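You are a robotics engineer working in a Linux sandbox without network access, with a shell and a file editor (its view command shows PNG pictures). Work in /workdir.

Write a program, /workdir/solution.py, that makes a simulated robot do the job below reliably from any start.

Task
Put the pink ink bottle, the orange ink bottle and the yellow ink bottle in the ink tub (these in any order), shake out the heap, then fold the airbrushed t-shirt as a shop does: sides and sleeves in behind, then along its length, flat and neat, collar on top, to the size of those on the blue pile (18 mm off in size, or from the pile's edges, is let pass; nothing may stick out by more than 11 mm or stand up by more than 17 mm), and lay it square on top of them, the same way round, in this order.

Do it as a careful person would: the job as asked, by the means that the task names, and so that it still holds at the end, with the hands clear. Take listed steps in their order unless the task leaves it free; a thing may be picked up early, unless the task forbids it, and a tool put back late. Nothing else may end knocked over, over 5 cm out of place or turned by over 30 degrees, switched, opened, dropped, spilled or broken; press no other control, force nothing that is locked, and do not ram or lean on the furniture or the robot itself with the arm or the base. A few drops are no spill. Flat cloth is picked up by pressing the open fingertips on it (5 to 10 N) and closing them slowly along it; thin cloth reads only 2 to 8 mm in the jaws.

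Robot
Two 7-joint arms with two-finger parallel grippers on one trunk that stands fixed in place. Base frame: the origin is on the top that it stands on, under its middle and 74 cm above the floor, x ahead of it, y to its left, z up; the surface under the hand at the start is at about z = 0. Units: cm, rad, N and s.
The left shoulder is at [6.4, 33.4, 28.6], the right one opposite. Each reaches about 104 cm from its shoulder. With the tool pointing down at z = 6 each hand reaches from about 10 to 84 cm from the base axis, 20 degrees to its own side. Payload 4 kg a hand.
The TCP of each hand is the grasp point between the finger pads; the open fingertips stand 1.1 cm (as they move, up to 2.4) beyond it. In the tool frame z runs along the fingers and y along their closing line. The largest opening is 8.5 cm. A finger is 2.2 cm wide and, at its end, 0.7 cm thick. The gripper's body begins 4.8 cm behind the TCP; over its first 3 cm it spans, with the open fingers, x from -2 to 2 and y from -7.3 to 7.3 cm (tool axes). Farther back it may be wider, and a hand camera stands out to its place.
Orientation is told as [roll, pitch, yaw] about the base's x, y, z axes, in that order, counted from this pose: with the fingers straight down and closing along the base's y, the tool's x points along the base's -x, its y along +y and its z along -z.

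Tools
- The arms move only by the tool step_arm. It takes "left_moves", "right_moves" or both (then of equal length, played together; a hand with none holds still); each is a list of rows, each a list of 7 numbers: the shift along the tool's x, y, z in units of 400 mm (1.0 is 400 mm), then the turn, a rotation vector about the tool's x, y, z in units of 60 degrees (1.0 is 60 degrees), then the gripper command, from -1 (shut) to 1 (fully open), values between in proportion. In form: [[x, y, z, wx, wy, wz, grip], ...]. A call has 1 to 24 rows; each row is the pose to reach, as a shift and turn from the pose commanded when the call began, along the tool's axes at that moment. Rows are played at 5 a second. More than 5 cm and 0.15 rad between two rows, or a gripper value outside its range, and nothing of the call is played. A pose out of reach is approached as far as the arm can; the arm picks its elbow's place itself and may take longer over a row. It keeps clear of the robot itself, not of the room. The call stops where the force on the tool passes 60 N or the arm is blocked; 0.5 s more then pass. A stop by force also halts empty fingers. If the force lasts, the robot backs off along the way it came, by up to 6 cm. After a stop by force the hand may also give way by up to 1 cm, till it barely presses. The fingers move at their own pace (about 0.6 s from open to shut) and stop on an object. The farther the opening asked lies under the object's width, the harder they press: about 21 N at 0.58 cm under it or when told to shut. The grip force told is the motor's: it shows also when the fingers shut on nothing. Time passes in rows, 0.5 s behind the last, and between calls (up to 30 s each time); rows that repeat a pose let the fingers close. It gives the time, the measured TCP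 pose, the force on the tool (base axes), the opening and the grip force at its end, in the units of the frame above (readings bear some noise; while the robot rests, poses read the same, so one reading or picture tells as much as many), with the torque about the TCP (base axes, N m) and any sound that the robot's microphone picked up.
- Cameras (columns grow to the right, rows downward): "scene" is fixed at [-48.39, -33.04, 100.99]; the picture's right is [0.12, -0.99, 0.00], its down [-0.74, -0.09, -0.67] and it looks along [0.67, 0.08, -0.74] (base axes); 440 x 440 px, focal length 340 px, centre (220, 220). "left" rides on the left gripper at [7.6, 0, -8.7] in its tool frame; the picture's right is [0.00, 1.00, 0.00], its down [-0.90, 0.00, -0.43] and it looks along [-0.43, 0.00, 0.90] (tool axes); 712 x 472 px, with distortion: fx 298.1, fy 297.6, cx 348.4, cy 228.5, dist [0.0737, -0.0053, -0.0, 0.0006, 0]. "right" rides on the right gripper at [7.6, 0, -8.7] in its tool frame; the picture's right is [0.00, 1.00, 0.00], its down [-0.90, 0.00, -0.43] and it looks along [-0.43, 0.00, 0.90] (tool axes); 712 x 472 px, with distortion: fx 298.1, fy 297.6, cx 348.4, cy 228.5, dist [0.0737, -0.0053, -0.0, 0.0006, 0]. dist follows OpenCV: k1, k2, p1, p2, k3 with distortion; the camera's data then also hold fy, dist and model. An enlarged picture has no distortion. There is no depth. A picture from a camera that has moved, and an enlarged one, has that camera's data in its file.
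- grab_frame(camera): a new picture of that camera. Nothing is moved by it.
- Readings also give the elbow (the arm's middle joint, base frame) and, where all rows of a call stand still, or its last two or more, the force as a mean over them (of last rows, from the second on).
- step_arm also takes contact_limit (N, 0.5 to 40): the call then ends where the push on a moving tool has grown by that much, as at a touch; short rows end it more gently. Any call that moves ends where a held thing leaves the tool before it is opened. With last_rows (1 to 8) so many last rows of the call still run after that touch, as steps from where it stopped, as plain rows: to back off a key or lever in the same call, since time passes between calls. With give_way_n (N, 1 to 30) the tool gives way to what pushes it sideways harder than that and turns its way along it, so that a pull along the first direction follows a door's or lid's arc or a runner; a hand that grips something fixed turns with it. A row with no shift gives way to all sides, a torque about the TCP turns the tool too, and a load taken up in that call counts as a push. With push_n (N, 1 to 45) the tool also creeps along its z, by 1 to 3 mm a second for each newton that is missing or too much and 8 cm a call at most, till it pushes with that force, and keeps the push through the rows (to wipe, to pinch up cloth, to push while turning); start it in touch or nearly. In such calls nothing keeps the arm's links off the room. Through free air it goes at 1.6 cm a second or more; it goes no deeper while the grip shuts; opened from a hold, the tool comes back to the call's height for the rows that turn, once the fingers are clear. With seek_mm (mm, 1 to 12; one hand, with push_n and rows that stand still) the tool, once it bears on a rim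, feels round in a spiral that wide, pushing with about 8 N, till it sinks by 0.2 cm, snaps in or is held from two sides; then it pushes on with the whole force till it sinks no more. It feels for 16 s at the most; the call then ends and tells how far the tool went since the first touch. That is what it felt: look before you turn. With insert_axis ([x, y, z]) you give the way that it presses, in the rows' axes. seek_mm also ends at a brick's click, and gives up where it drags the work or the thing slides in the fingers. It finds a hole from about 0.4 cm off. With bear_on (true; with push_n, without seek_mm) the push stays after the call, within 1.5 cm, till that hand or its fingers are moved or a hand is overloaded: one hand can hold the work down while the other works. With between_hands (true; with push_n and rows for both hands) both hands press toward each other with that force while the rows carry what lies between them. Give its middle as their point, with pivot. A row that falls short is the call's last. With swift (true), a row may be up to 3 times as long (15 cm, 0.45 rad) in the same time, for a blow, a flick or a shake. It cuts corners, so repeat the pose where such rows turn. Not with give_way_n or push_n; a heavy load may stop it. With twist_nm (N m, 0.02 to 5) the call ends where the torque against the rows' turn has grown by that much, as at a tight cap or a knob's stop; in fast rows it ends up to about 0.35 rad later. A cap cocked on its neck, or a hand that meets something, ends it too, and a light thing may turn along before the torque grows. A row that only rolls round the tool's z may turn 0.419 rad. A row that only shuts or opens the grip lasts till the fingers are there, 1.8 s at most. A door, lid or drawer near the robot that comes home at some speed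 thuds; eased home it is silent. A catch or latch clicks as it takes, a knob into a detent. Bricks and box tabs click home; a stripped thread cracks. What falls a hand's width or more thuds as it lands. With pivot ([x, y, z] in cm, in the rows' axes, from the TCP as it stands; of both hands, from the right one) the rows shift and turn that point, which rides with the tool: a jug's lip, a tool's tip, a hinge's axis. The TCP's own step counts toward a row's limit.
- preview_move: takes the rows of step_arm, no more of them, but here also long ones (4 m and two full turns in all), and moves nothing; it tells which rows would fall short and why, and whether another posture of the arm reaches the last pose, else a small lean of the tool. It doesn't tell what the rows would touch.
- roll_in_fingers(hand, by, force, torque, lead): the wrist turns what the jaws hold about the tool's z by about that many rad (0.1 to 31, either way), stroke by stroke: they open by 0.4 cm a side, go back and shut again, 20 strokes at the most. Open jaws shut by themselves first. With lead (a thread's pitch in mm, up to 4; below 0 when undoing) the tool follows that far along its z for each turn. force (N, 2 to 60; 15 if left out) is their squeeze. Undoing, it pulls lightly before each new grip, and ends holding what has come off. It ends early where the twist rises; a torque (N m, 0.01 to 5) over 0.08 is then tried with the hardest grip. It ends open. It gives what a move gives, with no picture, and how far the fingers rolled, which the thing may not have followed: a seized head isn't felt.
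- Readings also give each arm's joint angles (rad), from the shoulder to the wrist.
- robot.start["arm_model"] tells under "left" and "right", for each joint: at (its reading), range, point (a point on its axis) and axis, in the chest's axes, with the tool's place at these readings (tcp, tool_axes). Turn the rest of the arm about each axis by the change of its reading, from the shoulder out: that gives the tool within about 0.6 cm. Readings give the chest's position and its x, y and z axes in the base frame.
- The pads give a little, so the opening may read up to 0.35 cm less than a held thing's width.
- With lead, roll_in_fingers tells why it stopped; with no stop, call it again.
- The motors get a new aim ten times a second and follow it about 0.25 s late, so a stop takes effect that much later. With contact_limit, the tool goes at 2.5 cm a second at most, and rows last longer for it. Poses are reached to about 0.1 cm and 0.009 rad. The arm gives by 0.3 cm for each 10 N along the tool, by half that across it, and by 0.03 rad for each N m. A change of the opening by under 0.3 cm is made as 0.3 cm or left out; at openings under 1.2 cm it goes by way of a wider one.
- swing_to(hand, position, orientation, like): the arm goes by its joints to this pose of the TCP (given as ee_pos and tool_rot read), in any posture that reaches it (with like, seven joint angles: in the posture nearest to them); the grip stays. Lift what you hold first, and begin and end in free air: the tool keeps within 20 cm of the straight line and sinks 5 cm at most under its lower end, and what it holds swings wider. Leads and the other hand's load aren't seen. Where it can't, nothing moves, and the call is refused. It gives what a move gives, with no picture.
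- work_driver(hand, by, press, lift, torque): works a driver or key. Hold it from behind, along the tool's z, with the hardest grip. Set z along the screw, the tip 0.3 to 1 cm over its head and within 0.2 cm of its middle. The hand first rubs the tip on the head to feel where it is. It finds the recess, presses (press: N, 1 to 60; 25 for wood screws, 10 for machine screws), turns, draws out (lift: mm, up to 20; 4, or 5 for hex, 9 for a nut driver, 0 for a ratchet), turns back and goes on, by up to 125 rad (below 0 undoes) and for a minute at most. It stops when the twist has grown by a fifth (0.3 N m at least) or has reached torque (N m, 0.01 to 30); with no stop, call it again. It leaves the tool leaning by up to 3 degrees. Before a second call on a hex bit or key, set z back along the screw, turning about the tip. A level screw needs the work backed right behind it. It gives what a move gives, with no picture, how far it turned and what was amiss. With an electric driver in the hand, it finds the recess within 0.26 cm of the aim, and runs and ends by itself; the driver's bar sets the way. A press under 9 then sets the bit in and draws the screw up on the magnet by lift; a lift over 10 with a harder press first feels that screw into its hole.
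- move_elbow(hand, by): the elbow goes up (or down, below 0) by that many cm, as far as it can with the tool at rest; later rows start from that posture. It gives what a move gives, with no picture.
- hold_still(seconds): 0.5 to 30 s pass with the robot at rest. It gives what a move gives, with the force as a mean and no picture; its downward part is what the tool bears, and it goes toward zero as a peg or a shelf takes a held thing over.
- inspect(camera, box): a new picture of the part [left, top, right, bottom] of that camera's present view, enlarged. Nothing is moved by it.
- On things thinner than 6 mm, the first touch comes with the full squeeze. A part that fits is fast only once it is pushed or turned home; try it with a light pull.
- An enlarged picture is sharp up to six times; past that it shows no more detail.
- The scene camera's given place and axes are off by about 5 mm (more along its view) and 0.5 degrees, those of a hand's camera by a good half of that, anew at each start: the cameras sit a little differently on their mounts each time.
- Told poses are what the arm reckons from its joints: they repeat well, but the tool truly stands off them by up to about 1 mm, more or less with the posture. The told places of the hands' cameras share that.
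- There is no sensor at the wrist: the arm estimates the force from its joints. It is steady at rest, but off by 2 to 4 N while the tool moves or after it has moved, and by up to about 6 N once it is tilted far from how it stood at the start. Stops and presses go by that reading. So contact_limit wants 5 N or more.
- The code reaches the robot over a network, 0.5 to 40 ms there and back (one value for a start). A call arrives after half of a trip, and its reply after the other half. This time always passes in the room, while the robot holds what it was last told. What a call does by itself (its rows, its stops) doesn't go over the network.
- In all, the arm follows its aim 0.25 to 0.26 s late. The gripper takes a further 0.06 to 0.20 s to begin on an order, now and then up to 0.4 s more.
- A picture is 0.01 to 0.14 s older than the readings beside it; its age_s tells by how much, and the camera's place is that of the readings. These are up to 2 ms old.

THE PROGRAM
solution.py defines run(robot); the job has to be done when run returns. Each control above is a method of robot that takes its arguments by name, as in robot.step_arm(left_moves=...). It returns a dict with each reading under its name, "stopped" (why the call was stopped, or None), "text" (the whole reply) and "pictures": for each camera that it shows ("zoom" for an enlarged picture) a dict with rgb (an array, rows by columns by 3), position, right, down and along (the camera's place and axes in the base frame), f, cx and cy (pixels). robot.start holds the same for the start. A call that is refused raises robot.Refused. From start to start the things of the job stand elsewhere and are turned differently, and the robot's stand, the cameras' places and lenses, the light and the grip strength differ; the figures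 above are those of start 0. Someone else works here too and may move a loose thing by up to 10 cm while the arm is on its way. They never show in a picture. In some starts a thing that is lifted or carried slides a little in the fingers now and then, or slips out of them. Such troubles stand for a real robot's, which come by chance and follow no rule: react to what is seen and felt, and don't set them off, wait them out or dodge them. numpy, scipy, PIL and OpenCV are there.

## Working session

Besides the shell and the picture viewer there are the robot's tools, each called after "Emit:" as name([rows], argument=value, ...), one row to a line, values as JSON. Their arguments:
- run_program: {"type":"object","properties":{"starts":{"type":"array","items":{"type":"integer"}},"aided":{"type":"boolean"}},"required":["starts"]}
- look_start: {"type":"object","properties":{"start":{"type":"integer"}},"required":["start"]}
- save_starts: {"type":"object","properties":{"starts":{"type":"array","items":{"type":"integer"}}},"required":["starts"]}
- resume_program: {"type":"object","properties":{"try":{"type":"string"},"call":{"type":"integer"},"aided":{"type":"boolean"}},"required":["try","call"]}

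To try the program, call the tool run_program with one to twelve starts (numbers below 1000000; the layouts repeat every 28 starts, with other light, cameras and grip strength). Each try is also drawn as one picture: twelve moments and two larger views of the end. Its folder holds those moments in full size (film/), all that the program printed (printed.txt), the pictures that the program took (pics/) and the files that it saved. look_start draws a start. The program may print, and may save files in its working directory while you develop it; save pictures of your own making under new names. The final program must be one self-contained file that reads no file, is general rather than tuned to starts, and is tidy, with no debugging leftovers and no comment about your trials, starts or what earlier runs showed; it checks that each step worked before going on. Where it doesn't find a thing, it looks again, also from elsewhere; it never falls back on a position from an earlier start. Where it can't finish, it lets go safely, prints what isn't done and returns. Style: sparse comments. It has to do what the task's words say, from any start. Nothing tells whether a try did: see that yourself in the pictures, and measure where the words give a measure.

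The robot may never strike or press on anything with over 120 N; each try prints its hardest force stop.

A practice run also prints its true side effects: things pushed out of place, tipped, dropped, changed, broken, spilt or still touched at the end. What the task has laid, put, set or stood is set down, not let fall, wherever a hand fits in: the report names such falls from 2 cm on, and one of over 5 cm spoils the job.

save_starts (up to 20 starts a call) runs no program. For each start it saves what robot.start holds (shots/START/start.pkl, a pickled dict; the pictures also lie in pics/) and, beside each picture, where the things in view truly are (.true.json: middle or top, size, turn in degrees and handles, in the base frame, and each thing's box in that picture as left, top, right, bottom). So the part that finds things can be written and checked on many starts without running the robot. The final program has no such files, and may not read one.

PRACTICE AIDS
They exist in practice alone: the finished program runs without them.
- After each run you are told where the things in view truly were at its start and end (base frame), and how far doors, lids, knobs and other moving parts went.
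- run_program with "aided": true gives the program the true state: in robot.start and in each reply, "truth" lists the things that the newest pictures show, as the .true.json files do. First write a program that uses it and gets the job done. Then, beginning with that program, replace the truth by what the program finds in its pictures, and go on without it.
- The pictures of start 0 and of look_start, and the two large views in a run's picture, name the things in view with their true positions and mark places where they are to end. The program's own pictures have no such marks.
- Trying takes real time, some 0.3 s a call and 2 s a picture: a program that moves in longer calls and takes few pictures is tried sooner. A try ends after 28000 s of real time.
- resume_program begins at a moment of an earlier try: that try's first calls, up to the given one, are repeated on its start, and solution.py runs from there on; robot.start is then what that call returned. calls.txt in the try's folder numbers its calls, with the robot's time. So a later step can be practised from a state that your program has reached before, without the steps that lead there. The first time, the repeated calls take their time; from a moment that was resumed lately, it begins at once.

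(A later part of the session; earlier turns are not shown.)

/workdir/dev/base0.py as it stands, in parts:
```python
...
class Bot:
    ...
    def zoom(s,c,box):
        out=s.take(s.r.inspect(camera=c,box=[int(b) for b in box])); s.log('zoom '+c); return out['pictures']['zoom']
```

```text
[{'name': 'airbrushed t-shirt', 'centre': [38.7, 62.4, 56.2], 'corners': [[47.8, 61.3, 43.5], [41.0, 73.3, 48.6], [32.3, 60.2, 52.4], [33.8, 56.0, 54.2]], 'top_z': 67.1, 'own_corners': [[42.3, 72.1, 43.5], [38.7, 67.6, 41.7], [39.3, 63.4, 48.3], [36.5, 65.9, 54.7]], 'lies_open': 0.1, 'neck': [33.5, 60.0, 47.3]}]
end 18:30:19

start 3: the program ran to its end; ended at 27 s after 12 calls; force stops 0; side effects: ts tee is still touched; picture: runs/004_start3/film.png
truly, at the start (base frame, cm): pink ink bottle middle [42.7, 20.0, 5.0], turned 73.0 degrees; ink tub inside top [30.3, 7.0, 0.4], turned 100.0 degrees; orange ink bottle middle [33.2, 22.0, 5.0], turned 127.0 degrees; yellow ink bottle middle [25.9, 19.5, 5.0], turned 97.0 degrees; airbrushed t-shirt middle [-7.6, 85.6, 3.2], its own corners (two of the hem, then the upper outer ends) [[-12.0, 89.9, 0.2], [-7.5, 83.9, 0.1], [-8.4, 74.4, 0.8], [-14.2, 81.9, 1.3]], the middle of its top edge [-8.5, 73.5, 0.4], 19% lying open; ink tub middle [30.3, 7.0, 2.3], turned 100.0 degrees; folded t-shirt middle [33.0, 81.1, 3.1], turned 83.0 degrees; folded t-shirt middle [32.1, 81.4, 1.0], turned 81.0 degrees
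truly, at the end (base frame, cm): pink ink bottle middle [42.7, 20.0, 5.0], turned 73.0 degrees; ink tub inside top [30.3, 7.0, 0.4], turned 100.0 degrees; orange ink bottle middle [33.2, 22.0, 5.0], turned 127.0 degrees; yellow ink bottle middle [25.9, 19.5, 5.0], turned 97.0 degrees; airbrushed t-shirt middle [-6.4, 81.7, 56.5], its own corners (two of the hem, then the upper outer ends) [[-11.4, 90.4, 43.2], [-11.5, 83.9, 42.6], [-7.4, 81.9, 48.8], [-11.6, 82.2, 55.1]], the middle of its top edge [-8.0, 76.0, 47.6], 10% lying open; ink tub middle [30.3, 7.0, 2.3], turned 100.0 degrees
)
[1 t=7.7 real=13] swing left stop=None | l [37.3, 56.29, 44.97] F[-0.6, -1.2, -0.1] w8.52 g0.2 | r [37.45, 3.87, 32.82] F[-0.2, 0.2, -0.1] w8.52 g0.0
[-0.64 -0.1   0.    1.58 -0.    1.27  0.  ] [-0.536, -0.108, 0.094, 1.581, 0.014, 1.264, -0.007]
[2 t=7.7 real=15] pic left stop=None | l [37.3, 56.29, 44.97] F[-0.6, -1.2, -0.1] w8.52 g0.2 | r [37.45, 3.87, 32.82] F[-0.2, 0.2, -0.1] w8.52 g0.0
[3 t=15.1 real=22] swing right stop=None | l [37.3, 56.3, 44.96] F[-0.7, -1.3, 0.0] w8.52 g0.1 | r [37.46, 3.93, 44.97] F[0.2, -1.4, -0.8] w8.52 g0.1
[ 0.86  0.12 -0.    1.35  0.    1.27 -0.  ] [0.918, 0.124, 0.066, 1.346, -0.012, 1.276, 0.017]
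[4 t=15.1 real=25] pic right stop=None | l [37.3, 56.3, 44.96] F[-0.7, -1.3, 0.0] w8.52 g0.1 | r [37.46, 3.93, 44.97] F[0.2, -1.4, -0.8] w8.52 g0.1
[5 t=18.0 real=30] go left stop=None | l [-6.36, 79.63, 28.1] F[0.0, -0.7, 0.5] w8.52 g0.0 | r [37.46, 3.92, 44.98] F[0.1, -1.5, -0.6] w8.52 g0.0
[-1.82  0.21  0.    1.77 -0.    0.81  0.  ] [-1.244, 0.244, 0.74, 1.784, -0.276, 0.845, 0.265]
[6 t=18.0 real=32] pic left stop=None | l [-6.36, 79.63, 28.1] F[0.0, -0.7, 0.5] w8.52 g0.0 | r [37.46, 3.92, 44.98] F[0.1, -1.5, -0.6] w8.52 g0.0
[7 t=18.0 real=34] zoom left stop=None | l [-6.36, 79.63, 28.1] F[0.0, -0.7, 0.5] w8.52 g0.0 | r [37.46, 3.92, 44.98] F[0.1, -1.5, -0.6] w8.52 g0.0
[8 t=20.4 real=39] go left stop=None | l [-7.73, 85.39, 11.15] F[-2.2, -0.6, -0.9] w8.52 g0.0 | r [37.46, 3.92, 44.97] F[0.1, -1.5, -0.7] w8.52 g0.1
[9 t=22.0 real=76] go left stop=None | l [-7.72, 85.39, 5.1] F[-1.1, -0.6, 2.1] w5.56 g0.4 | r [37.46, 3.92, 44.97] F[0.2, -1.6, -0.8] w8.52 g0.0
[10 t=23.9 real=164] grip left stop=None | l [-7.76, 85.4, 5.1] F[-0.7, 0.1, 2.3] w1.2 g31.6 | r [37.46, 3.92, 44.98] F[0.2, -1.5, -0.6] w8.52 g0.0
[11 t=27.1 real=276] go left stop=None | l [-5.58, 77.75, 62.05] F[-0.7, -3.3, -1.9] w1.2 g31.5 | r [37.46, 3.93, 44.98] F[0.1, -1.4, -0.4] w8.52 g0.0
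[-1.82 -0.29  0.    1.63  0.    0.7  -0.  ] [-1.164, -0.337, 0.375, 1.635, 0.478, 0.77, -0.387]
[12 t=27.1 real=280] pic scene stop=None | l [-5.58, 77.75, 62.05] F[-0.7, -3.3, -1.9] w1.2 g31.5 | r [37.46, 3.93, 44.98] F[0.1, -1.4, -0.4] w8.52 g0.0
[{'name': 'airbrushed t-shirt', 'centre': [-6.4, 81.7, 56.5], 'corners': [[0.5, 87.3, 43.2], [-13.3, 90.1, 48.2], [-13.3, 80.3, 56.7], [-4.5, 73.8, 54.3]], 'top_z': 67.2, 'own_corners': [[-11.4, 90.5, 43.2], [-11.5, 83.9, 42.6], [-7.4, 81.9, 48.8], [-11.6, 82.2, 55.0]], 'lies_open': 0.1, 'neck': [-8.0, 75.9, 47.6]}]
end 18:31:10

start 5: the program ran to its end; ended at 26 s after 12 calls; force stops 0; side effects: ts tee is still touched; picture: runs/004_start5/film.png
truly, at the start (base frame, cm): pink ink bottle middle [9.4, -10.9, 5.0], turned -70.0 degrees; ink tub inside top [19.9, 3.9, 0.4], turned -92.0 degrees; orange ink bottle middle [19.4, -14.4, 5.0], turned -121.0 degrees; yellow ink bottle middle [27.6, -11.3, 5.0], turned -114.0 degrees; airbrushed t-shirt middle [46.7, -73.3, 3.2], its own corners (two of the hem, then the upper outer ends) [[49.4, -78.9, 0.2], [47.1, -71.7, 0.1], [51.3, -63.1, 0.8], [54.1, -72.1, 1.3]], the middle of its top edge [51.7, -62.3, 0.4], 19% lying open; polishing cloth middle [59.2, -5.0, 2.0], its own corners [[59.3, -6.1, 0.1], [63.7, 4.1, 0.1], [61.5, 3.0, 3.8], [50.2, -18.0, 0.1]], 29% lying open; ink tub middle [19.9, 3.9, 2.3], turned -92.0 degrees; folded t-shirt middle [22.5, -71.0, 3.1], turned -93.0 degrees; folded t-shirt middle [23.4, -71.0, 1.0], turned -96.0 degrees
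truly, at the end (base frame, cm): pink ink bottle middle [9.4, -10.9, 5.0], turned -70.0 degrees; ink tub inside top [19.9, 3.9, 0.4], turned -92.0 degrees; orange ink bottle middle [19.4, -14.4, 5.0], turned -121.0 degrees; yellow ink bottle middle [27.6, -11.3, 5.0], turned -114.0 degrees; airbrushed t-shirt middle [43.3, -71.5, 53.6], its own corners (two of the hem, then the upper outer ends) [[40.3, -77.7, 36.1], [46.9, -76.8, 36.8], [45.8, -71.6, 48.8], [48.6, -78.0, 52.4]], the middle of its top edge [48.2, -68.5, 50.5], 10% lying open
t stop=None | l [45.11, -8.65, 44.97] F[1.8, -0.3, -1.0] w8.53 g0.0 | r [36.32, -51.62, 36.91] F[0.2, -0.2, -0.1] w8.53 g0.0
[ 0.82  0.34  0.    1.06 -0.    1.34  0.  ] [0.822, 0.34, 0.012, 1.065, -0.003, 1.335, 0.009]
[2 t=7.5 real=17] pic left stop=None | l [45.11, -8.65, 44.97] F[1.8, -0.3, -1.0] w8.53 g0.0 | r [36.32, -51.62, 36.91] F[0.2, -0.2, -0.1] w8.53 g0.0
[3 t=15.5 real=31] swing right stop=None | l [45.13, -8.65, 44.95] F[1.8, -0.3, -1.0] w8.53 g0.1 | r [36.33, -51.65, 45.01] F[-2.4, 0.5, 0.0] w8.53 g0.0
[-0.55 -0.18 -0.    1.64 -0.    1.28  0.  ] [-0.51, -0.185, 0.038, 1.641, 0.007, 1.285, 0.0]
[4 t=15.5 real=32] pic right stop=None | l [45.13, -8.65, 44.95] F[1.8, -0.3, -1.0] w8.53 g0.1 | r [36.33, -51.65, 45.01] F[-2.4, 0.5, 0.0] w8.53 g0.0
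[5 t=18.0 real=35] go right stop=None | l [45.13, -8.65, 44.94] F[1.4, -0.1, -1.2] w8.53 g0.0 | r [42.44, -69.0, 28.08] F[-2.0, 0.5, 1.6] w8.53 g0.0
[-0.78  0.28 -0.    1.68  0.    0.83 -0.  ] [-0.674, 0.274, 0.138, 1.688, -0.056, 0.831, 0.047]
[6 t=18.0 real=36] pic right stop=None | l [45.13, -8.65, 44.94] F[1.4, -0.1, -1.2] w8.53 g0.0 | r [42.44, -69.0, 28.08] F[-2.0, 0.5, 1.6] w8.53 g0.0
[7 t=18.0 real=37] zoom right stop=None | l [45.13, -8.65, 44.94] F[1.4, -0.1, -1.2] w8.53 g0.0 | r [42.44, -69.0, 28.08] F[-2.0, 0.5, 1.6] w8.53 g0.0
[8 t=19.8 real=41] go right stop=None | l [45.18, -8.52, 44.96] F[0.6, 0.2, -0.4] w8.53 g0.1 | r [46.69, -73.29, 11.03] F[0.9, 0.9, 2.4] w8.53 g0.0
[9 t=20.7 real=67] go right stop=None | l [45.16, -8.58, 45.01] F[0.0, 0.7, -0.5] w8.53 g0.0 | r [46.72, -73.35, 5.17] F[-0.3, -0.5, 3.5] w5.53 g0.2
[10 t=23.2 real=178] grip right stop=None | l [45.16, -8.58, 45.01] F[0.0, 0.6, -0.6] w8.53 g0.1 | r [46.68, -73.23, 5.19] F[1.5, -0.1, 4.0] w1.05 g29.6
[11 t=26.4 real=286] go right stop=None | l [45.16, -8.58, 45.0] F[0.3, 0.7, -0.8] w8.53 g0.1 | r [40.95, -67.61, 62.09] F[-2.4, -1.8, -1.5] w1.0 g28.8
[-0.78 -0.22 -0.    1.58  0.    0.67 -0.  ] [-0.648, -0.223, 0.093, 1.587, 0.08, 0.677, -0.065]
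[12 t=26.4 real=289] pic scene stop=None | l [45.16, -8.58, 45.0] F[0.3, 0.7, -0.8] w8.53 g0.1 | r [40.95, -67.61, 62.09] F[-2.4, -1.8, -1.5] w1.0 g28.8
[{'name': 'airbrushed t-shirt', 'centre': [43.3, -71.5, 53.6], 'corners': [[34.9, -68.7, 37.2], [42.4, -79.3, 44.6], [51.5, -70.4, 57.6], [44.8, -64.6, 55.7]], 'top_z': 65.6, 'own_corners': [[40.3, -77.7, 36.1], [46.9, -76.8, 36.8], [45.8, -71.6, 48.8], [48.6, -78.0, 52.4]], 'lies_open': 0.1, 'neck': [48.2, -68.5, 50.5]}]
end 18:31:06

start 7: the program ran to its end; ended at 27 s after 12 calls; force stops 0; side effects: ts tee is still touched; picture: runs/004_start7/film.png
truly, at the start (base frame, cm): pink ink bottle middle [36.9, -14.6, 5.0], turned 40.0 degrees; ink tub inside top [19.9, -16.6, 0.4], turned 49.0 degrees; orange ink bottle middle [29.0, -8.5, 5.0], turned 37.0 degrees; yellow ink bottle middle [23.7, -3.3, 5.0], turned 68.0 degrees; airbrushed t-shirt middle [50.0, 62.1, 3.2], its own corners (two of the hem, then the upper outer ends) [[50.7, 68.2, 0.2], [48.7, 60.9, 0.1], [40.6, 55.9, 0.8], [43.1, 65.0, 1.3]], the middle of its top edge [39.8, 55.4, 0.4], 19% lying open; ink tub middle [19.9, -16.6, 2.3], turned 49.0 degrees; folded t-shirt middle [73.5, 37.8, 3.1], turned 49.0 degrees; folded t-shirt middle [72.1, 38.1, 1.0], turned 47.0 degrees
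truly, at the end (base frame, cm): pink ink bottle middle [36.9, -14.6, 5.0], turned 40.0 degrees; ink tub inside top [19.9, -16.6, 0.4], turned 49.0 degrees; orange ink bottle middle [29.0, -8.5, 5.0], turned 37.0 degrees; yellow ink bottle middle [23.7, -3.3, 5.0], turned 68.0 degrees; airbrushed t-shirt middle [48.3, 60.3, 41.7], its own corners (two of the hem, then the upper outer ends) [[53.4, 66.3, 27.2], [49.3, 64.1, 27.6], [46.7, 59.8, 33.2], [46.5, 65.3, 39.1]], the middle of its top edge [42.5, 56.6, 33.2], 10% lying open
7, 0.7] w8.51 g0.0
[-0.37 -0.1   0.    1.57 -0.    1.27  0.  ] [-0.333, -0.099, 0.042, 1.571, 0.0, 1.271, 0.002]
[2 t=7.7 real=16] pic left stop=None | l [42.45, 47.33, 45.02] F[-2.3, -2.4, -0.2] w8.51 g0.0 | r [49.88, -33.56, 24.42] F[-0.2, 0.7, 0.7] w8.51 g0.0
[3 t=15.8 real=28] swing right stop=None | l [42.45, 47.34, 45.0] F[-2.5, -2.6, 0.0] w8.51 g0.0 | r [49.89, -33.49, 44.99] F[2.2, -1.1, 0.5] w8.51 g0.0
[-0.01  0.01  0.    1.47 -0.    1.26  0.  ] [-0.201, 0.021, -0.192, 1.459, 0.007, 1.267, 0.002]
[4 t=15.8 real=31] pic right stop=None | l [42.45, 47.34, 45.0] F[-2.5, -2.6, 0.0] w8.51 g0.0 | r [49.89, -33.49, 44.99] F[2.2, -1.1, 0.5] w8.51 g0.0
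[5 t=18.1 real=36] go left stop=None | l [45.05, 58.83, 28.1] F[-1.7, -3.9, -1.8] w8.51 g0.2 | r [49.89, -33.49, 44.99] F[2.3, -1.0, 0.5] w8.51 g0.0
[-0.58  0.18  0.    1.82 -0.    0.8   0.  ] [-0.445, 0.175, 0.164, 1.817, -0.044, 0.799, 0.044]
[6 t=18.1 real=38] pic left stop=None | l [45.05, 58.83, 28.1] F[-1.7, -3.9, -1.8] w8.51 g0.2 | r [49.89, -33.49, 44.99] F[2.3, -1.0, 0.5] w8.51 g0.0
[7 t=18.1 real=40] zoom left stop=None | l [45.05, 58.83, 28.1] F[-1.7, -3.9, -1.8] w8.51 g0.2 | r [49.89, -33.49, 44.99] F[2.3, -1.0, 0.5] w8.51 g0.0
[8 t=19.6 real=44] go left stop=None | l [50.18, 62.25, 11.07] F[-2.1, -1.7, 0.6] w8.51 g0.1 | r [49.87, -33.48, 45.0] F[2.5, -1.2, 0.6] w8.51 g0.1
[9 t=20.6 real=62] go left stop=None | l [50.08, 62.22, 5.21] F[-3.2, -1.4, 1.9] w5.57 g0.8 | r [49.88, -33.49, 44.99] F[2.5, -1.2, 0.6] w8.51 g0.0
[10 t=23.6 real=187] grip left stop=None | l [50.07, 62.2, 5.16] F[-3.1, -2.0, 0.5] w1.2 g35.1 | r [49.88, -33.49, 44.99] F[2.5, -1.1, 0.6] w8.51 g0.1
[11 t=26.7 real=315] go left stop=stopped in row 12 (left hand): the arm was blocked (upper arm on something outside); the commanded pose is now the measured one | l [45.26, 58.83, 48.08] F[-1.3, -2.3, -1.8] w1.2 g34.3 | r [49.9, -33.5, 44.96] F[1.9, 0.0, 0.2] w8.51 g0.0
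[-0.57 -0.17  0.    1.77  0.02  0.72 -0.01] [-0.401, -0.175, 0.14, 1.772, 0.084, 0.724, -0.063]
[12 t=26.7 real=316] pic scene stop=None | l [45.26, 58.83, 48.08] F[-1.3, -2.3, -1.8] w1.2 g34.3 | r [49.9, -33.5, 44.96] F[1.9, 0.0, 0.2] w8.51 g0.0
[{'name': 'airbrushed t-shirt', 'centre': [48.3, 60.3, 41.7], 'corners': [[57.9, 58.6, 30.4], [51.5, 68.6, 36.8], [40.8, 58.2, 39.3], [42.4, 54.4, 42.0]], 'top_z': 52.4, 'own_corners': [[53.4, 66.2, 27.2], [49.3, 64.1, 27.6], [46.8, 59.8, 33.2], [46.5, 65.3, 39.1]], 'lies_open': 0.1, 'neck': [42.5, 56.6, 33.2]}]
end 18:31:49

start 9: the program ran to its end; ended at 26 s after 12 calls; force stops 0; side effects: ts tee is still touched; picture: runs/004_start9/film.png
truly, at the start (base frame, cm): pink ink bottle middle [24.4, -10.4, 5.0], turned 47.0 degrees; ink tub inside top [7.2, -13.1, 0.4], turned 55.0 degrees; orange ink bottle middle [21.5, -0.4, 5.0], turned 41.0 degrees; yellow ink bottle middle [9.1, 6.8, 5.0], turned 45.0 degrees; airbrushed t-shirt middle [30.7, 70.5, 3.2], its own corners (two of the hem, then the upper outer ends) [[29.8, 76.7, 0.2], [29.7, 69.1, 0.1], [23.2, 62.2, 0.8], [23.2, 71.6, 1.3]], the middle of its top edge [22.5, 61.5, 0.4], 19% lying open; folded t-shirt middle [57.9, 42.5, 3.1], turned 34.0 degrees; folded t-shirt middle [57.4, 43.4, 1.0], turned 31.0 degrees; ink tub middle [7.2, -13.1, 2.3], turned 55.0 degrees
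truly, at the end (base frame, cm): pink ink bottle middle [24.4, -10.4, 5.0], turned 47.0 degrees; ink tub inside top [7.2, -13.1, 0.4], turned 55.0 degrees; orange ink bottle middle [21.5, -0.4, 5.0], turned 41.0 degrees; yellow ink bottle middle [9.1, 6.8, 5.0], turned 45.0 degrees; airbrushed t-shirt middle [28.7, 67.2, 57.9], its own corners (two of the hem, then the upper outer ends) [[32.4, 75.8, 44.9], [31.6, 70.0, 48.1], [28.4, 67.6, 48.2], [25.7, 71.2, 53.9]], the middle of its top edge [24.7, 63.5, 47.0], 10% lying open
1 t=7.9 real=11] swing left stop=None | l [43.07, 54.2, 44.98] F[-1.1, -0.9, -1.9] w8.51 g0.0 | r [37.27, 5.27, 24.15] F[-0.1, 0.0, -0.1] w8.51 g0.2
[-0.52 -0.02  0.    1.5  -0.    1.26  0.  ] [-0.316, -0.019, 0.204, 1.497, 0.002, 1.265, 0.002]
[2 t=7.9 real=12] pic left stop=None | l [43.07, 54.2, 44.98] F[-1.1, -0.9, -1.9] w8.51 g0.0 | r [37.27, 5.27, 24.15] F[-0.1, 0.0, -0.1] w8.51 g0.2
[3 t=15.0 real=27] swing right stop=None | l [43.07, 54.2, 44.98] F[-1.1, -0.9, -1.7] w8.51 g0.0 | r [37.27, 5.27, 44.98] F[0.8, -1.4, -1.3] w8.51 g0.0
[ 0.89  0.15 -0.    1.32 -0.    1.28  0.  ] [0.901, 0.143, 0.023, 1.325, -0.005, 1.272, 0.007]
[4 t=15.0 real=30] pic right stop=None | l [43.07, 54.2, 44.98] F[-1.1, -0.9, -1.7] w8.51 g0.0 | r [37.27, 5.27, 44.98] F[0.8, -1.4, -1.3] w8.51 g0.0
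[5 t=17.5 real=36] go left stop=None | l [27.5, 65.5, 28.06] F[-2.5, 0.0, -1.4] w8.51 g0.1 | r [37.29, 5.28, 44.96] F[0.7, -1.3, -1.2] w8.51 g0.1
[-0.99 -0.    0.    2.02  0.    0.77 -0.  ] [-0.543, -0.017, 0.44, 2.033, 0.016, 0.768, -0.014]
[6 t=17.5 real=38] pic left stop=None | l [27.5, 65.5, 28.06] F[-2.5, 0.0, -1.4] w8.51 g0.1 | r [37.29, 5.28, 44.96] F[0.7, -1.3, -1.2] w8.51 g0.1
[7 t=17.5 real=40] zoom left stop=None | l [27.5, 65.5, 28.06] F[-2.5, 0.0, -1.4] w8.51 g0.1 | r [37.29, 5.28, 44.96] F[0.7, -1.3, -1.2] w8.51 g0.1
[8 t=19.1 real=44] go left stop=None | l [30.79, 70.61, 11.08] F[0.2, -0.3, -2.2] w8.51 g0.0 | r [37.28, 5.27, 44.99] F[1.1, -1.3, -1.1] w8.51 g0.2
[9 t=20.8 real=73] go left stop=None | l [30.79, 70.59, 5.06] F[1.9, -0.6, 0.6] w5.57 g0.3 | r [37.28, 5.28, 44.96] F[1.0, -1.4, -1.1] w8.51 g0.1
[10 t=22.7 real=148] grip left stop=None | l [30.77, 70.59, 5.06] F[1.4, -1.4, 1.1] w1.15 g37.2 | r [37.28, 5.28, 44.97] F[1.0, -1.4, -1.1] w8.51 g0.1
[11 t=25.8 real=287] go left stop=None | l [26.29, 63.72, 62.03] F[-0.8, 0.4, -5.3] w1.15 g36.8 | r [37.28, 5.28, 44.95] F[1.0, -1.0, -1.3] w8.51 g0.0
[-0.99 -0.5   0.    1.73  0.    0.81 -0.  ] [-0.618, -0.518, 0.108, 1.735, 0.365, 0.857, -0.326]
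[12 t=25.8 real=288] pic scene stop=None | l [26.29, 63.72, 62.03] F[-0.8, 0.4, -5.3] w1.15 g36.8 | r [37.28, 5.28, 44.95] F[1.0, -1.0, -1.3] w8.51 g0.0
[{'name': 'airbrushed t-shirt', 'centre': [28.7, 67.2, 57.9], 'corners': [[31.2, 61.2, 49.3], [33.0, 76.0, 46.5], [26.0, 76.2, 55.5], [23.7, 60.4, 55.3]], 'top_z': 67.4, 'own_corners': [[32.5, 75.8, 44.9], [31.6, 70.1, 48.1], [28.4, 67.6, 48.2], [25.7, 71.2, 53.9]], 'lies_open': 0.1, 'neck': [24.7, 63.5, 47.0]}]
end 18:30:00

start 10: the program ran to its end; ended at 29 s after 12 calls; force stops 0; side effects: ts tee is still touched; picture: runs/004_start10/film.png
truly, at the start (base frame, cm): pink ink bottle middle [43.0, 18.3, 5.0], turned 52.0 degrees; ink tub inside top [29.4, 4.2, 0.4], turned 76.0 degrees; orange ink bottle middle [35.0, 24.9, 5.0], turned 115.0 degrees; yellow ink bottle middle [25.5, 16.8, 5.0], turned 96.0 degrees; airbrushed t-shirt middle [-7.1, 84.5, 3.2], its own corners (two of the hem, then the upper outer ends) [[-11.9, 88.4, 0.2], [-6.8, 82.8, 0.1], [-7.0, 73.3, 0.8], [-13.3, 80.3, 1.3]], the middle of its top edge [-7.0, 72.4, 0.4], 19% lying open; ink tub middle [29.4, 4.2, 2.3], turned 76.0 degrees; folded t-shirt middle [27.2, 80.1, 3.1], turned 79.0 degrees; folded t-shirt middle [26.2, 80.5, 1.0], turned 76.0 degrees
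truly, at the end (base frame, cm): pink ink bottle middle [43.0, 18.3, 5.0], turned 52.0 degrees; ink tub inside top [29.4, 4.2, 0.4], turned 76.0 degrees; orange ink bottle middle [35.0, 24.9, 5.0], turned 115.0 degrees; yellow ink bottle middle [25.5, 16.8, 5.0], turned 96.0 degrees; airbrushed t-shirt middle [-5.6, 80.2, 57.7], its own corners (two of the hem, then the upper outer ends) [[-7.4, 88.7, 43.7], [-8.2, 83.7, 47.8], [-7.5, 79.8, 48.8], [-11.1, 81.5, 55.4]], the middle of its top edge [-8.0, 75.0, 47.2], 10% lying open; ink tub middle [29.4, 4.2, 2.3], turned 76.0 degrees
, 0.02685546875)
[1 t=8.1 real=8] swing left stop=None | l [46.13, 52.29, 44.98] F[-1.1, 0.7, -2.7] w8.52 g0.0 | r [37.6, 1.49, 31.03] F[0.0, 0.0, 0.1] w8.52 g0.0
[-0.45  0.03 -0.    1.45 -0.    1.26  0.  ] [-0.309, 0.024, 0.145, 1.457, -0.002, 1.262, 0.005]
[2 t=8.1 real=10] pic left stop=None | l [46.13, 52.29, 44.98] F[-1.1, 0.7, -2.7] w8.52 g0.0 | r [37.6, 1.49, 31.03] F[0.0, 0.0, 0.1] w8.52 g0.0
[3 t=15.4 real=24] swing right stop=None | l [46.13, 52.3, 44.97] F[-1.1, 0.8, -2.7] w8.52 g0.1 | r [37.58, 1.58, 45.0] F[-1.7, 2.0, -2.1] w8.52 g0.0
[ 0.83  0.08 -0.    1.39  0.    1.27 -0.  ] [0.864, 0.084, 0.04, 1.389, -0.002, 1.271, 0.005]
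[4 t=15.4 real=27] pic right stop=None | l [46.13, 52.3, 44.97] F[-1.1, 0.8, -2.7] w8.52 g0.1 | r [37.58, 1.58, 45.0] F[-1.7, 2.0, -2.1] w8.52 g0.0
[5 t=18.9 real=35] go left stop=None | l [-5.69, 78.66, 27.81] F[1.6, 0.5, -1.0] w8.52 g0.1 | r [37.58, 1.58, 45.02] F[-1.7, 2.1, -2.1] w8.52 g0.1
[-1.82  0.19  0.    1.8  -0.    0.8   0.  ] [-1.072, 0.253, 0.944, 1.824, -0.342, 0.85, 0.333]
[6 t=18.9 real=39] pic left stop=None | l [-5.69, 78.66, 27.81] F[1.6, 0.5, -1.0] w8.52 g0.1 | r [37.58, 1.58, 45.02] F[-1.7, 2.1, -2.1] w8.52 g0.1
[7 t=18.9 real=41] zoom left stop=None | l [-5.69, 78.66, 27.81] F[1.6, 0.5, -1.0] w8.52 g0.1 | r [37.58, 1.58, 45.02] F[-1.7, 2.1, -2.1] w8.52 g0.1
[8 t=21.1 real=45] go left stop=None | l [-7.01, 84.56, 10.92] F[0.6, 0.7, -0.8] w8.52 g0.0 | r [37.59, 1.56, 45.0] F[-1.4, 1.5, -1.3] w8.52 g0.0
[9 t=22.8 real=78] go left stop=None | l [-7.05, 84.48, 4.91] F[0.8, -0.1, 0.9] w5.56 g1.2 | r [37.59, 1.56, 45.01] F[-1.4, 1.4, -1.3] w8.52 g0.0
[10 t=25.1 real=165] grip left stop=None | l [-7.03, 84.47, 4.86] F[0.4, -1.2, 0.2] w1.24 g26.3 | r [37.59, 1.56, 45.01] F[-1.4, 1.4, -1.4] w8.52 g0.1
[11 t=28.5 real=312] go left stop=None | l [-5.14, 76.8, 61.94] F[1.4, 1.0, -3.2] w1.21 g26.1 | r [37.59, 1.56, 45.0] F[-1.3, 1.5, -1.3] w8.52 g0.0
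[-1.82 -0.31  0.    1.65 -0.    0.71  0.  ] [-1.044, -0.38, 0.41, 1.653, 0.583, 0.813, -0.469]
[12 t=28.5 real=314] pic scene stop=None | l [-5.14, 76.8, 61.94] F[1.4, 1.0, -3.2] w1.21 g26.1 | r [37.59, 1.56, 45.0] F[-1.3, 1.5, -1.3] w8.52 g0.0
[{'name': 'airbrushed t-shirt', 'centre': [-5.6, 80.2, 57.7], 'corners': [[0.8, 82.8, 61.3], [-10.0, 89.3, 52.3], [-12.9, 80.2, 57.0], [-5.6, 71.8, 54.0]], 'top_z': 67.1, 'own_corners': [[-7.3, 88.7, 43.7], [-8.2, 83.7, 47.8], [-7.5, 79.8, 48.8], [-11.1, 81.6, 55.4]], 'lies_open': 0.1, 'neck': [-8.0, 75.0, 47.2]}]
end 18:30:28

start 13: the program ran to its end; ended at 27 s after 12 calls; force stops 0; side effects: ts tee is still touched; picture: runs/004_start13/film.png
truly, at the start (base frame, cm): pink ink bottle middle [41.2, 22.3, 5.0], turned 52.0 degrees; ink tub inside top [30.1, 7.1, 0.4], turned 84.0 degrees; orange ink bottle middle [31.7, 24.2, 5.0], turned 60.0 degrees; yellow ink bottle middle [21.9, 20.8, 5.0], turned 125.0 degrees; airbrushed t-shirt middle [-7.6, 77.2, 3.2], its own corners (two of the hem, then the upper outer ends) [[-13.1, 80.1, 0.2], [-7.0, 75.6, 0.1], [-5.2, 66.2, 0.8], [-12.9, 71.8, 1.3]], the middle of its top edge [-5.1, 65.3, 0.4], 19% lying open; ink tub middle [30.1, 7.1, 2.3], turned 84.0 degrees
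truly, at the end (base frame, cm): pink ink bottle middle [41.2, 22.3, 5.0], turned 52.0 degrees; ink tub inside top [30.1, 7.1, 0.4], turned 84.0 degrees; orange ink bottle middle [31.7, 24.2, 5.0], turned 60.0 degrees; yellow ink bottle middle [21.9, 20.8, 5.0], turned 125.0 degrees; airbrushed t-shirt middle [-6.1, 73.6, 57.3], its own corners (two of the hem, then the upper outer ends) [[-9.4, 81.4, 43.8], [-7.8, 76.1, 46.9], [-6.6, 72.2, 48.3], [-11.5, 74.3, 54.2]], the middle of its top edge [-5.7, 68.2, 47.0], 10% lying open; ink tub middle [30.1, 7.1, 2.3], turned 84.0 degrees
0654296875, 0.02099609375)
[1 t=6.6 real=13] swing left stop=None | l [37.07, 39.7, 45.08] F[1.0, -0.2, -0.8] w8.5 g0.0 | r [37.57, 1.88, 30.0] F[-0.1, -0.2, 0.2] w8.5 g0.0
[-0.21 -0.27  0.    1.7  -0.    1.31  0.  ] [-0.209, -0.274, 0.002, 1.702, 0.005, 1.314, -0.005]
[2 t=6.6 real=16] pic left stop=None | l [37.07, 39.7, 45.08] F[1.0, -0.2, -0.8] w8.5 g0.0 | r [37.57, 1.88, 30.0] F[-0.1, -0.2, 0.2] w8.5 g0.0
[3 t=14.1 real=29] swing right stop=None | l [37.07, 39.71, 45.05] F[1.0, 0.0, -0.5] w8.5 g0.1 | r [37.51, 1.88, 45.01] F[0.4, 0.9, -0.4] w8.5 g0.1
[ 0.84  0.09 -0.    1.39  0.    1.27  0.  ] [0.89, 0.084, 0.066, 1.391, -0.01, 1.265, 0.012]
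[4 t=14.1 real=31] pic right stop=None | l [37.07, 39.71, 45.05] F[1.0, 0.0, -0.5] w8.5 g0.1 | r [37.51, 1.88, 45.01] F[0.4, 0.9, -0.4] w8.5 g0.1
[5 t=17.4 real=34] go left stop=None | l [-5.88, 71.45, 27.85] F[0.5, -1.0, -0.4] w8.5 g0.0 | r [37.51, 1.88, 45.01] F[0.5, 0.9, -0.5] w8.5 g0.0
[-1.87  0.03  0.    1.99 -0.    0.77 -0.  ] [-0.677, 0.023, 1.248, 2.014, -0.059, 0.777, 0.086]
[6 t=17.4 real=36] pic left stop=None | l [-5.88, 71.45, 27.85] F[0.5, -1.0, -0.4] w8.5 g0.0 | r [37.51, 1.88, 45.01] F[0.5, 0.9, -0.5] w8.5 g0.0
[7 t=17.4 real=37] zoom left stop=None | l [-5.88, 71.45, 27.85] F[0.5, -1.0, -0.4] w8.5 g0.0 | r [37.51, 1.88, 45.01] F[0.5, 0.9, -0.5] w8.5 g0.0
[8 t=19.9 real=41] go left stop=None | l [-7.54, 77.28, 10.85] F[-0.7, -0.2, 0.1] w8.5 g0.0 | r [37.53, 1.89, 44.98] F[0.1, 1.1, -1.2] w8.5 g0.1
[9 t=21.6 real=83] go left stop=None | l [-7.48, 77.27, 4.88] F[-0.3, -0.3, 1.3] w5.56 g0.5 | r [37.52, 1.89, 44.99] F[0.2, 1.2, -1.1] w8.5 g0.1
[10 t=23.7 real=172] grip left stop=None | l [-7.49, 77.26, 4.81] F[-0.2, -1.4, 0.6] w1.23 g31.5 | r [37.52, 1.89, 44.99] F[0.0, 1.0, -1.1] w8.5 g0.0
[11 t=27.4 real=307] go left stop=None | l [-5.18, 69.71, 61.87] F[0.6, -0.9, -1.0] w1.23 g30.5 | r [37.53, 1.89, 44.99] F[0.1, 1.3, -0.3] w8.5 g0.1
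[-1.87 -0.47  0.    1.72 -0.    0.79  0.  ] [-1.079, -0.525, 0.257, 1.724, 0.693, 0.969, -0.595]
[12 t=27.4 real=310] pic scene stop=None | l [-5.18, 69.71, 61.87] F[0.6, -0.9, -1.0] w1.23 g30.5 | r [37.53, 1.89, 44.99] F[0.1, 1.3, -0.3] w8.5 g0.1
[{'name': 'airbrushed t-shirt', 'centre': [-6.1, 73.6, 57.3], 'corners': [[0.8, 73.8, 63.9], [-9.2, 82.3, 45.2], [-13.6, 77.5, 55.6], [-4.3, 65.1, 56.5]], 'top_z': 67.0, 'own_corners': [[-9.4, 81.5, 43.8], [-7.8, 76.1, 46.9], [-6.6, 72.2, 48.3], [-11.5, 74.3, 54.2]], 'lies_open': 0.1, 'neck': [-5.7, 68.2, 47.0]}]
end 18:31:25

start 14: the program ran to its end; ended at 25 s after 12 calls; force stops 0; side effects: ts tee is still touched; picture: runs/004_start14/film.png
truly, at the start (base frame, cm): pink ink bottle middle [39.5, -15.6, 5.0], turned 42.0 degrees; ink tub inside top [18.2, -18.8, 0.4], turned 46.0 degrees; orange ink bottle middle [31.0, -7.1, 5.0], turned 84.0 degrees; yellow ink bottle middle [23.0, -4.1, 5.0], turned 39.0 degrees; airbrushed t-shirt middle [52.0, 58.7, 3.2], its own corners (two of the hem, then the upper outer ends) [[51.6, 64.9, 0.2], [50.9, 57.3, 0.1], [43.8, 51.0, 0.8], [44.7, 60.5, 1.3]], the middle of its top edge [43.1, 50.5, 0.4], 19% lying open; folded t-shirt middle [73.4, 35.6, 3.1], turned 49.0 degrees; folded t-shirt middle [72.1, 35.9, 1.0], turned 47.0 degrees; ink tub middle [18.2, -18.8, 2.3], turned 46.0 degrees
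truly, at the end (base frame, cm): pink ink bottle middle [39.5, -15.6, 5.0], turned 42.0 degrees; ink tub inside top [18.2, -18.8, 0.4], turned 46.0 degrees; orange ink bottle middle [31.0, -7.1, 5.0], turned 84.0 degrees; yellow ink bottle middle [23.0, -4.1, 5.0], turned 39.0 degrees; airbrushed t-shirt middle [50.9, 57.4, 37.0], its own corners (two of the hem, then the upper outer ends) [[54.5, 62.5, 20.8], [50.7, 58.2, 23.8], [47.9, 55.3, 29.3], [49.1, 61.2, 31.8]], the middle of its top edge [44.6, 51.9, 30.4], 11% lying open
0.1] w8.53 g0.0
[-0.26 -0.07  0.    1.54 -0.    1.26 -0.  ] [-0.204, -0.068, 0.058, 1.543, 0.003, 1.265, 0.0]
[2 t=7.8 real=13] pic left stop=None | l [45.18, 43.55, 45.05] F[-1.2, -0.4, 0.5] w8.53 g0.0 | r [49.96, -33.54, 24.43] F[-0.4, 0.6, 0.1] w8.53 g0.0
[3 t=15.9 real=31] swing right stop=None | l [45.19, 43.55, 45.03] F[-1.2, -0.5, 0.5] w8.53 g0.1 | r [49.98, -33.47, 44.97] F[1.2, -1.0, 0.3] w8.53 g0.1
[-0.01  0.01 -0.    1.47  0.    1.26 -0.  ] [0.112, 0.01, 0.127, 1.471, -0.003, 1.258, 0.005]
[4 t=15.9 real=34] pic right stop=None | l [45.19, 43.55, 45.03] F[-1.2, -0.5, 0.5] w8.53 g0.1 | r [49.98, -33.47, 44.97] F[1.2, -1.0, 0.3] w8.53 g0.1
[5 t=17.6 real=38] go left stop=None | l [46.66, 55.81, 27.93] F[-0.9, 0.1, 0.2] w8.53 g0.0 | r [49.97, -33.48, 44.96] F[1.1, -1.1, 0.4] w8.53 g0.0
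[-0.51  0.18  0.    1.82 -0.    0.8   0.  ] [-0.351, 0.175, 0.194, 1.826, -0.059, 0.796, 0.063]
[6 t=17.6 real=40] pic left stop=None | l [46.66, 55.81, 27.93] F[-0.9, 0.1, 0.2] w8.53 g0.0 | r [49.97, -33.48, 44.96] F[1.1, -1.1, 0.4] w8.53 g0.0
[7 t=17.6 real=42] zoom left stop=None | l [46.66, 55.81, 27.93] F[-0.9, 0.1, 0.2] w8.53 g0.0 | r [49.97, -33.48, 44.96] F[1.1, -1.1, 0.4] w8.53 g0.0
[8 t=19.2 real=45] go left stop=None | l [51.88, 58.8, 10.9] F[0.7, 0.8, 1.3] w8.53 g0.0 | r [49.97, -33.49, 44.96] F[1.0, -1.2, 0.5] w8.53 g0.0
[9 t=20.1 real=56] go left stop=None | l [51.86, 58.84, 5.03] F[-1.2, 0.4, 2.9] w5.56 g0.7 | r [49.97, -33.49, 44.95] F[0.9, -1.3, 0.4] w8.53 g0.0
[10 t=22.0 real=143] grip left stop=None | l [51.85, 58.79, 5.07] F[-1.5, 0.2, 3.8] w0.97 g34.4 | r [49.97, -33.49, 44.96] F[0.8, -1.3, 0.3] w8.53 g0.0
[11 t=24.6 real=244] go left stop=stopped in row 11 (left hand): the arm was blocked (upper arm on something outside); the commanded pose is now the measured one | l [47.09, 55.87, 45.13] F[-0.9, -0.6, -0.6] w0.92 g32.4 | r [49.98, -33.49, 44.93] F[0.9, -1.3, -0.7] w8.53 g0.0
[-0.5  -0.14  0.    1.81  0.01  0.7  -0.02] [-0.304, -0.147, 0.169, 1.81, 0.073, 0.705, -0.07]
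[12 t=24.6 real=246] pic scene stop=None | l [47.09, 55.87, 45.13] F[-0.9, -0.6, -0.6] w0.92 g32.4 | r [49.98, -33.49, 44.93] F[0.9, -1.3, -0.7] w8.53 g0.0
[{'name': 'airbrushed t-shirt', 'centre': [50.9, 57.4, 37.0], 'corners': [[59.5, 56.6, 23.8], [52.2, 66.6, 31.5], [43.0, 56.4, 30.8], [46.5, 50.4, 38.2]], 'top_z': 47.6, 'own_corners': [[54.5, 62.5, 20.8], [50.7, 58.2, 23.8], [47.9, 55.3, 29.3], [49.0, 61.2, 31.8]], 'lies_open': 0.11, 'neck': [44.6, 51.9, 30.4]}]
end 18:29:21

start 17: the program ran to its end; ended at 26 s after 12 calls; force stops 0; side effects: ts tee is still touched; picture: runs/004_start17/film.png
truly, at the start (base frame, cm): pink ink bottle middle [1.3, -24.2, 5.0], turned -93.0 degrees; orange ink bottle middle [14.8, -29.4, 5.0], turned -109.0 degrees; yellow ink bottle middle [23.5, -23.5, 5.0], turned -73.0 degrees; airbrushed t-shirt middle [49.7, -81.9, 3.2], its own corners (two of the hem, then the upper outer ends) [[52.7, -87.3, 0.2], [50.0, -80.2, 0.1], [53.5, -71.4, 0.8], [57.0, -80.2, 1.3]], the middle of its top edge [53.9, -70.5, 0.4], 19% lying open; polishing cloth middle [54.2, -20.0, 2.0], its own corners [[54.3, -21.1, 0.1], [58.7, -10.9, 0.1], [56.5, -12.0, 3.8], [45.2, -33.0, 0.1]], 29% lying open
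truly, at the end (base frame, cm): pink ink bottle middle [1.3, -24.2, 5.0], turned -93.0 degrees; orange ink bottle middle [14.8, -29.4, 5.0], turned -109.0 degrees; yellow ink bottle middle [23.5, -23.5, 5.0], turned -73.0 degrees; airbrushed t-shirt middle [46.4, -80.0, 53.6], its own corners (two of the hem, then the upper outer ends) [[43.6, -86.3, 37.3], [49.4, -86.1, 36.9], [48.8, -80.1, 48.5], [54.0, -85.8, 54.2]], the middle of its top edge [51.1, -77.1, 49.5], 10% lying open
t=7.8 real=10] swing left stop=None | l [54.32, -1.95, 45.02] F[0.5, -0.7, 1.5] w8.52 g0.0 | r [43.01, -61.52, 32.81] F[0.0, 0.0, -0.1] w8.52 g0.0
[ 0.63  0.41  0.    0.96 -0.    1.37  0.  ] [0.618, 0.412, -0.014, 0.955, 0.01, 1.375, -0.005]
[2 t=7.8 real=12] pic left stop=None | l [54.32, -1.95, 45.02] F[0.5, -0.7, 1.5] w8.52 g0.0 | r [43.01, -61.52, 32.81] F[0.0, 0.0, -0.1] w8.52 g0.0
[3 t=15.3 real=27] swing right stop=None | l [54.3, -1.96, 45.01] F[0.6, -0.7, 1.5] w8.52 g0.0 | r [43.0, -61.53, 45.03] F[2.0, 0.6, -1.1] w8.52 g0.0
[-0.66  0.08 -0.    1.4   0.    1.27 -0.  ] [-0.555, 0.08, 0.117, 1.395, -0.012, 1.272, 0.012]
[4 t=15.3 real=30] pic right stop=None | l [54.3, -1.96, 45.01] F[0.6, -0.7, 1.5] w8.52 g0.0 | r [43.0, -61.53, 45.03] F[2.0, 0.6, -1.1] w8.52 g0.0
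[5 t=17.1 real=34] go right stop=None | l [54.3, -1.95, 45.04] F[0.7, -0.7, 1.6] w8.52 g0.0 | r [45.79, -77.5, 27.99] F[1.8, 2.1, -1.0] w8.52 g0.1
[-0.84  0.47 -0.    1.4   0.    0.93  0.  ] [-0.782, 0.464, 0.103, 1.405, -0.073, 0.922, 0.059]
[6 t=17.1 real=37] pic right stop=None | l [54.3, -1.95, 45.04] F[0.7, -0.7, 1.6] w8.52 g0.0 | r [45.79, -77.5, 27.99] F[1.8, 2.1, -1.0] w8.52 g0.1
[7 t=17.1 real=39] zoom right stop=None | l [54.3, -1.95, 45.04] F[0.7, -0.7, 1.6] w8.52 g0.0 | r [45.79, -77.5, 27.99] F[1.8, 2.1, -1.0] w8.52 g0.1
[8 t=19.1 real=43] go right stop=None | l [54.31, -1.96, 45.02] F[0.5, -0.9, 1.4] w8.52 g0.0 | r [49.89, -81.85, 10.97] F[-0.1, -0.1, -0.3] w8.52 g0.1
[9 t=20.0 real=56] go right stop=None | l [54.3, -1.95, 45.02] F[0.4, -0.8, 1.4] w8.52 g0.1 | r [49.98, -81.98, 5.2] F[0.4, -0.2, -0.6] w5.52 g0.4
[10 t=22.6 real=158] grip right stop=None | l [54.3, -1.95, 45.02] F[0.5, -0.9, 1.3] w8.52 g0.1 | r [49.9, -81.88, 5.06] F[0.8, 0.7, 1.6] w1.08 g24.9
[11 t=25.9 real=287] go right stop=None | l [54.3, -1.96, 45.01] F[0.5, -0.9, 1.5] w8.52 g0.1 | r [44.4, -75.9, 61.91] F[1.8, 1.7, -1.7] w1.04 g24.4
[-0.84 -0.02 -0.    1.42  0.    0.64 -0.  ] [-0.702, -0.03, 0.138, 1.435, 0.003, 0.632, 0.0]
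[12 t=25.9 real=288] pic scene stop=None | l [54.3, -1.96, 45.01] F[0.5, -0.9, 1.5] w8.52 g0.1 | r [44.4, -75.9, 61.91] F[1.8, 1.7, -1.7] w1.04 g24.4
[{'name': 'airbrushed t-shirt', 'centre': [46.4, -79.9, 53.6], 'corners': [[38.3, -78.9, 37.5], [46.2, -88.5, 50.5], [53.8, -87.2, 54.9], [48.1, -73.0, 54.7]], 'top_z': 65.3, 'own_corners': [[43.7, -86.3, 37.3], [49.3, -86.3, 36.9], [48.8, -80.1, 48.4], [54.0, -85.7, 54.1]], 'lies_open': 0.1, 'neck': [51.1, -77.2, 49.4]}]
end 18:30:02

start 20: the program ran to its end; ended at 26 s after 12 calls; force stops 0; side effects: ts tee is still touched; picture: runs/004_start20/film.png
truly, at the start (base frame, cm): pink ink bottle middle [44.3, 22.1, 5.0], turned 84.0 degrees; ink tub inside top [29.6, 4.8, 0.4], turned 95.0 degrees; orange ink bottle middle [30.0, 20.1, 5.0], turned 89.0 degrees; yellow ink bottle middle [21.5, 19.6, 5.0], turned 107.0 degrees; airbrushed t-shirt middle [4.6, 83.7, 3.2], its own corners (two of the hem, then the upper outer ends) [[1.9, 89.2, 0.2], [4.2, 82.0, 0.1], [0.1, 73.4, 0.8], [-2.8, 82.4, 1.3]], the middle of its top edge [-0.3, 72.6, 0.4], 19% lying open; ink tub middle [29.6, 4.8, 2.3], turned 95.0 degrees; folded t-shirt middle [29.0, 83.7, 3.1], turned 89.0 degrees
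truly, at the end (base frame, cm): pink ink bottle middle [44.3, 22.1, 5.0], turned 84.0 degrees; ink tub inside top [29.6, 4.8, 0.4], turned 95.0 degrees; orange ink bottle middle [30.0, 20.1, 5.0], turned 89.0 degrees; yellow ink bottle middle [21.5, 19.6, 5.0], turned 107.0 degrees; airbrushed t-shirt middle [4.8, 79.6, 56.3], its own corners (two of the hem, then the upper outer ends) [[1.4, 88.5, 43.0], [-1.0, 83.2, 44.3], [3.4, 80.3, 48.3], [-1.0, 80.3, 55.5]], the middle of its top edge [2.1, 74.3, 47.3], 10% lying open; ink tub middle [29.6, 4.8, 2.3], turned 95.0 degrees
25, 0.0654296875, 0.02099609375)
[1 t=7.7 real=15] swing left stop=None | l [38.73, 55.74, 45.02] F[0.5, -1.5, -0.9] w8.51 g0.1 | r [37.2, 5.33, 30.77] F[0.3, -0.1, 0.0] w8.51 g0.1
[-0.61 -0.08  0.    1.56 -0.    1.27 -0.  ] [-0.513, -0.084, 0.089, 1.559, 0.009, 1.269, -0.009]
[2 t=7.7 real=19] pic left stop=None | l [38.73, 55.74, 45.02] F[0.5, -1.5, -0.9] w8.51 g0.1 | r [37.2, 5.33, 30.77] F[0.3, -0.1, 0.0] w8.51 g0.1
[3 t=15.0 real=31] swing right stop=None | l [38.73, 55.75, 45.01] F[0.8, -1.6, -0.8] w8.51 g0.0 | r [37.21, 5.29, 45.01] F[-0.3, 0.7, 0.5] w8.51 g0.1
[ 0.89  0.15  0.    1.32  0.    1.28 -0.  ] [0.927, 0.143, 0.049, 1.325, -0.007, 1.272, 0.009]
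[4 t=15.0 real=32] pic right stop=None | l [38.73, 55.75, 45.01] F[0.8, -1.6, -0.8] w8.51 g0.0 | r [37.21, 5.29, 45.01] F[-0.3, 0.7, 0.5] w8.51 g0.1
[5 t=17.7 real=35] go left stop=None | l [4.68, 77.9, 27.96] F[0.6, 0.3, -0.5] w8.51 g0.0 | r [37.21, 5.3, 45.0] F[-0.3, 0.5, 0.5] w8.51 g0.0
[-1.6   0.13 -0.    1.87 -0.    0.79  0.  ] [-1.082, 0.145, 0.604, 1.881, -0.152, 0.798, 0.159]
[6 t=17.7 real=37] pic left stop=None | l [4.68, 77.9, 27.96] F[0.6, 0.3, -0.5] w8.51 g0.0 | r [37.21, 5.3, 45.0] F[-0.3, 0.5, 0.5] w8.51 g0.0
[7 t=17.7 real=38] zoom left stop=None | l [4.68, 77.9, 27.96] F[0.6, 0.3, -0.5] w8.51 g0.0 | r [37.21, 5.3, 45.0] F[-0.3, 0.5, 0.5] w8.51 g0.0
[8 t=19.3 real=40] go left stop=None | l [4.63, 83.94, 10.97] F[-0.7, -1.6, 1.1] w8.51 g0.0 | r [37.22, 5.29, 45.01] F[-0.3, 0.6, 0.5] w8.51 g0.0
[9 t=20.2 real=65] go left stop=None | l [4.63, 83.89, 5.11] F[0.7, 0.5, 2.2] w5.56 g0.4 | r [37.21, 5.29, 44.98] F[-0.3, 0.5, 0.4] w8.51 g0.0
[10 t=22.2 real=152] grip left stop=None | l [4.65, 83.89, 5.06] F[0.5, 0.0, 2.1] w1.24 g22.8 | r [37.22, 5.29, 44.99] F[-0.3, 0.7, 0.4] w8.51 g0.0
[11 t=25.5 real=280] go left stop=None | l [4.81, 75.75, 62.04] F[1.1, -0.3, -3.8] w1.21 g23.0 | r [37.22, 5.29, 44.98] F[-0.3, 0.6, 0.5] w8.51 g0.1
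[-1.6  -0.37  0.    1.68 -0.    0.74  0.  ] [-1.096, -0.398, 0.237, 1.679, 0.422, 0.789, -0.354]
[12 t=25.5 real=282] pic scene stop=None | l [4.81, 75.75, 62.04] F[1.1, -0.3, -3.8] w1.21 g23.0 | r [37.22, 5.29, 44.98] F[-0.3, 0.6, 0.5] w8.51 g0.1
[{'name': 'airbrushed t-shirt', 'centre': [4.8, 79.6, 56.3], 'corners': [[12.4, 84.4, 42.9], [-0.4, 88.4, 48.0], [-2.5, 78.9, 57.3], [4.8, 71.2, 54.0]], 'top_z': 67.2, 'own_corners': [[1.3, 88.5, 43.0], [-1.0, 83.2, 44.3], [3.4, 80.3, 48.3], [-1.0, 80.3, 55.4]], 'lies_open': 0.1, 'neck': [2.1, 74.3, 47.3]}]
end 18:30:57
```

```bash
cd /workdir; ls runs/004_start14/pics runs/004_start14/film; head -3 runs/004_start14/printed.txt | cut -c1-200; python3 - <<'E'
import cv2,numpy as np,glob
z=[cv2.imread(sorted(glob.glob(f'/workdir/runs/004_start{s}/pics/*zoom.png'))[0]) for s in (0,3,14,20)]
z=[cv2.resize(a,(712,475)) for a in z]
f=[cv2.resize(cv2.imread(sorted(glob.glob(f'/workdir/runs/004_start{s}/pics/*scene.png'))[-1]),(474,474)) for s in (14,7,13)]
r=np.hstack(f); r=np.pad(r,((0,0),(0,1424-r.shape[1]),(0,0)))
cv2.imwrite('/workdir/dev/t.png',np.vstack([np.hstack(z[:2]),np.hstack(z[2:]),r]))
E
```

```text
runs/004_start14/film:
00_0s.png
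01_0s.png
02_8s.png
03_8s.png
04_16s.png
05_16s.png
06_22s.png
07_22s.png
08_25s.png
09_25s.png
10_25s.png
11_25s.png

runs/004_start14/pics:
000_left.json
000_left.png
000_right.json
000_right.png
000_scene.json
000_scene.png
003_left.json
003_left.png
006_right.json
006_right.png
008_left.json
008_left.png
009_zoom.json
009_zoom.png
015_scene.json
015_scene.png
begin 18:25:15
/workdir/runs/004_start14 2 (0.400390625, 0.0830078125, 0.02685546875)
[1 t=7.8 real=10] swing left stop=None | l [45.18, 43.55, 45.05] F[-1.2, -0.4, 0.5] w8.53 g0.0 | r [49.96, -33.54, 24.43] F[-0.4, 0.6, 0.1] w8.53 g0.0
```

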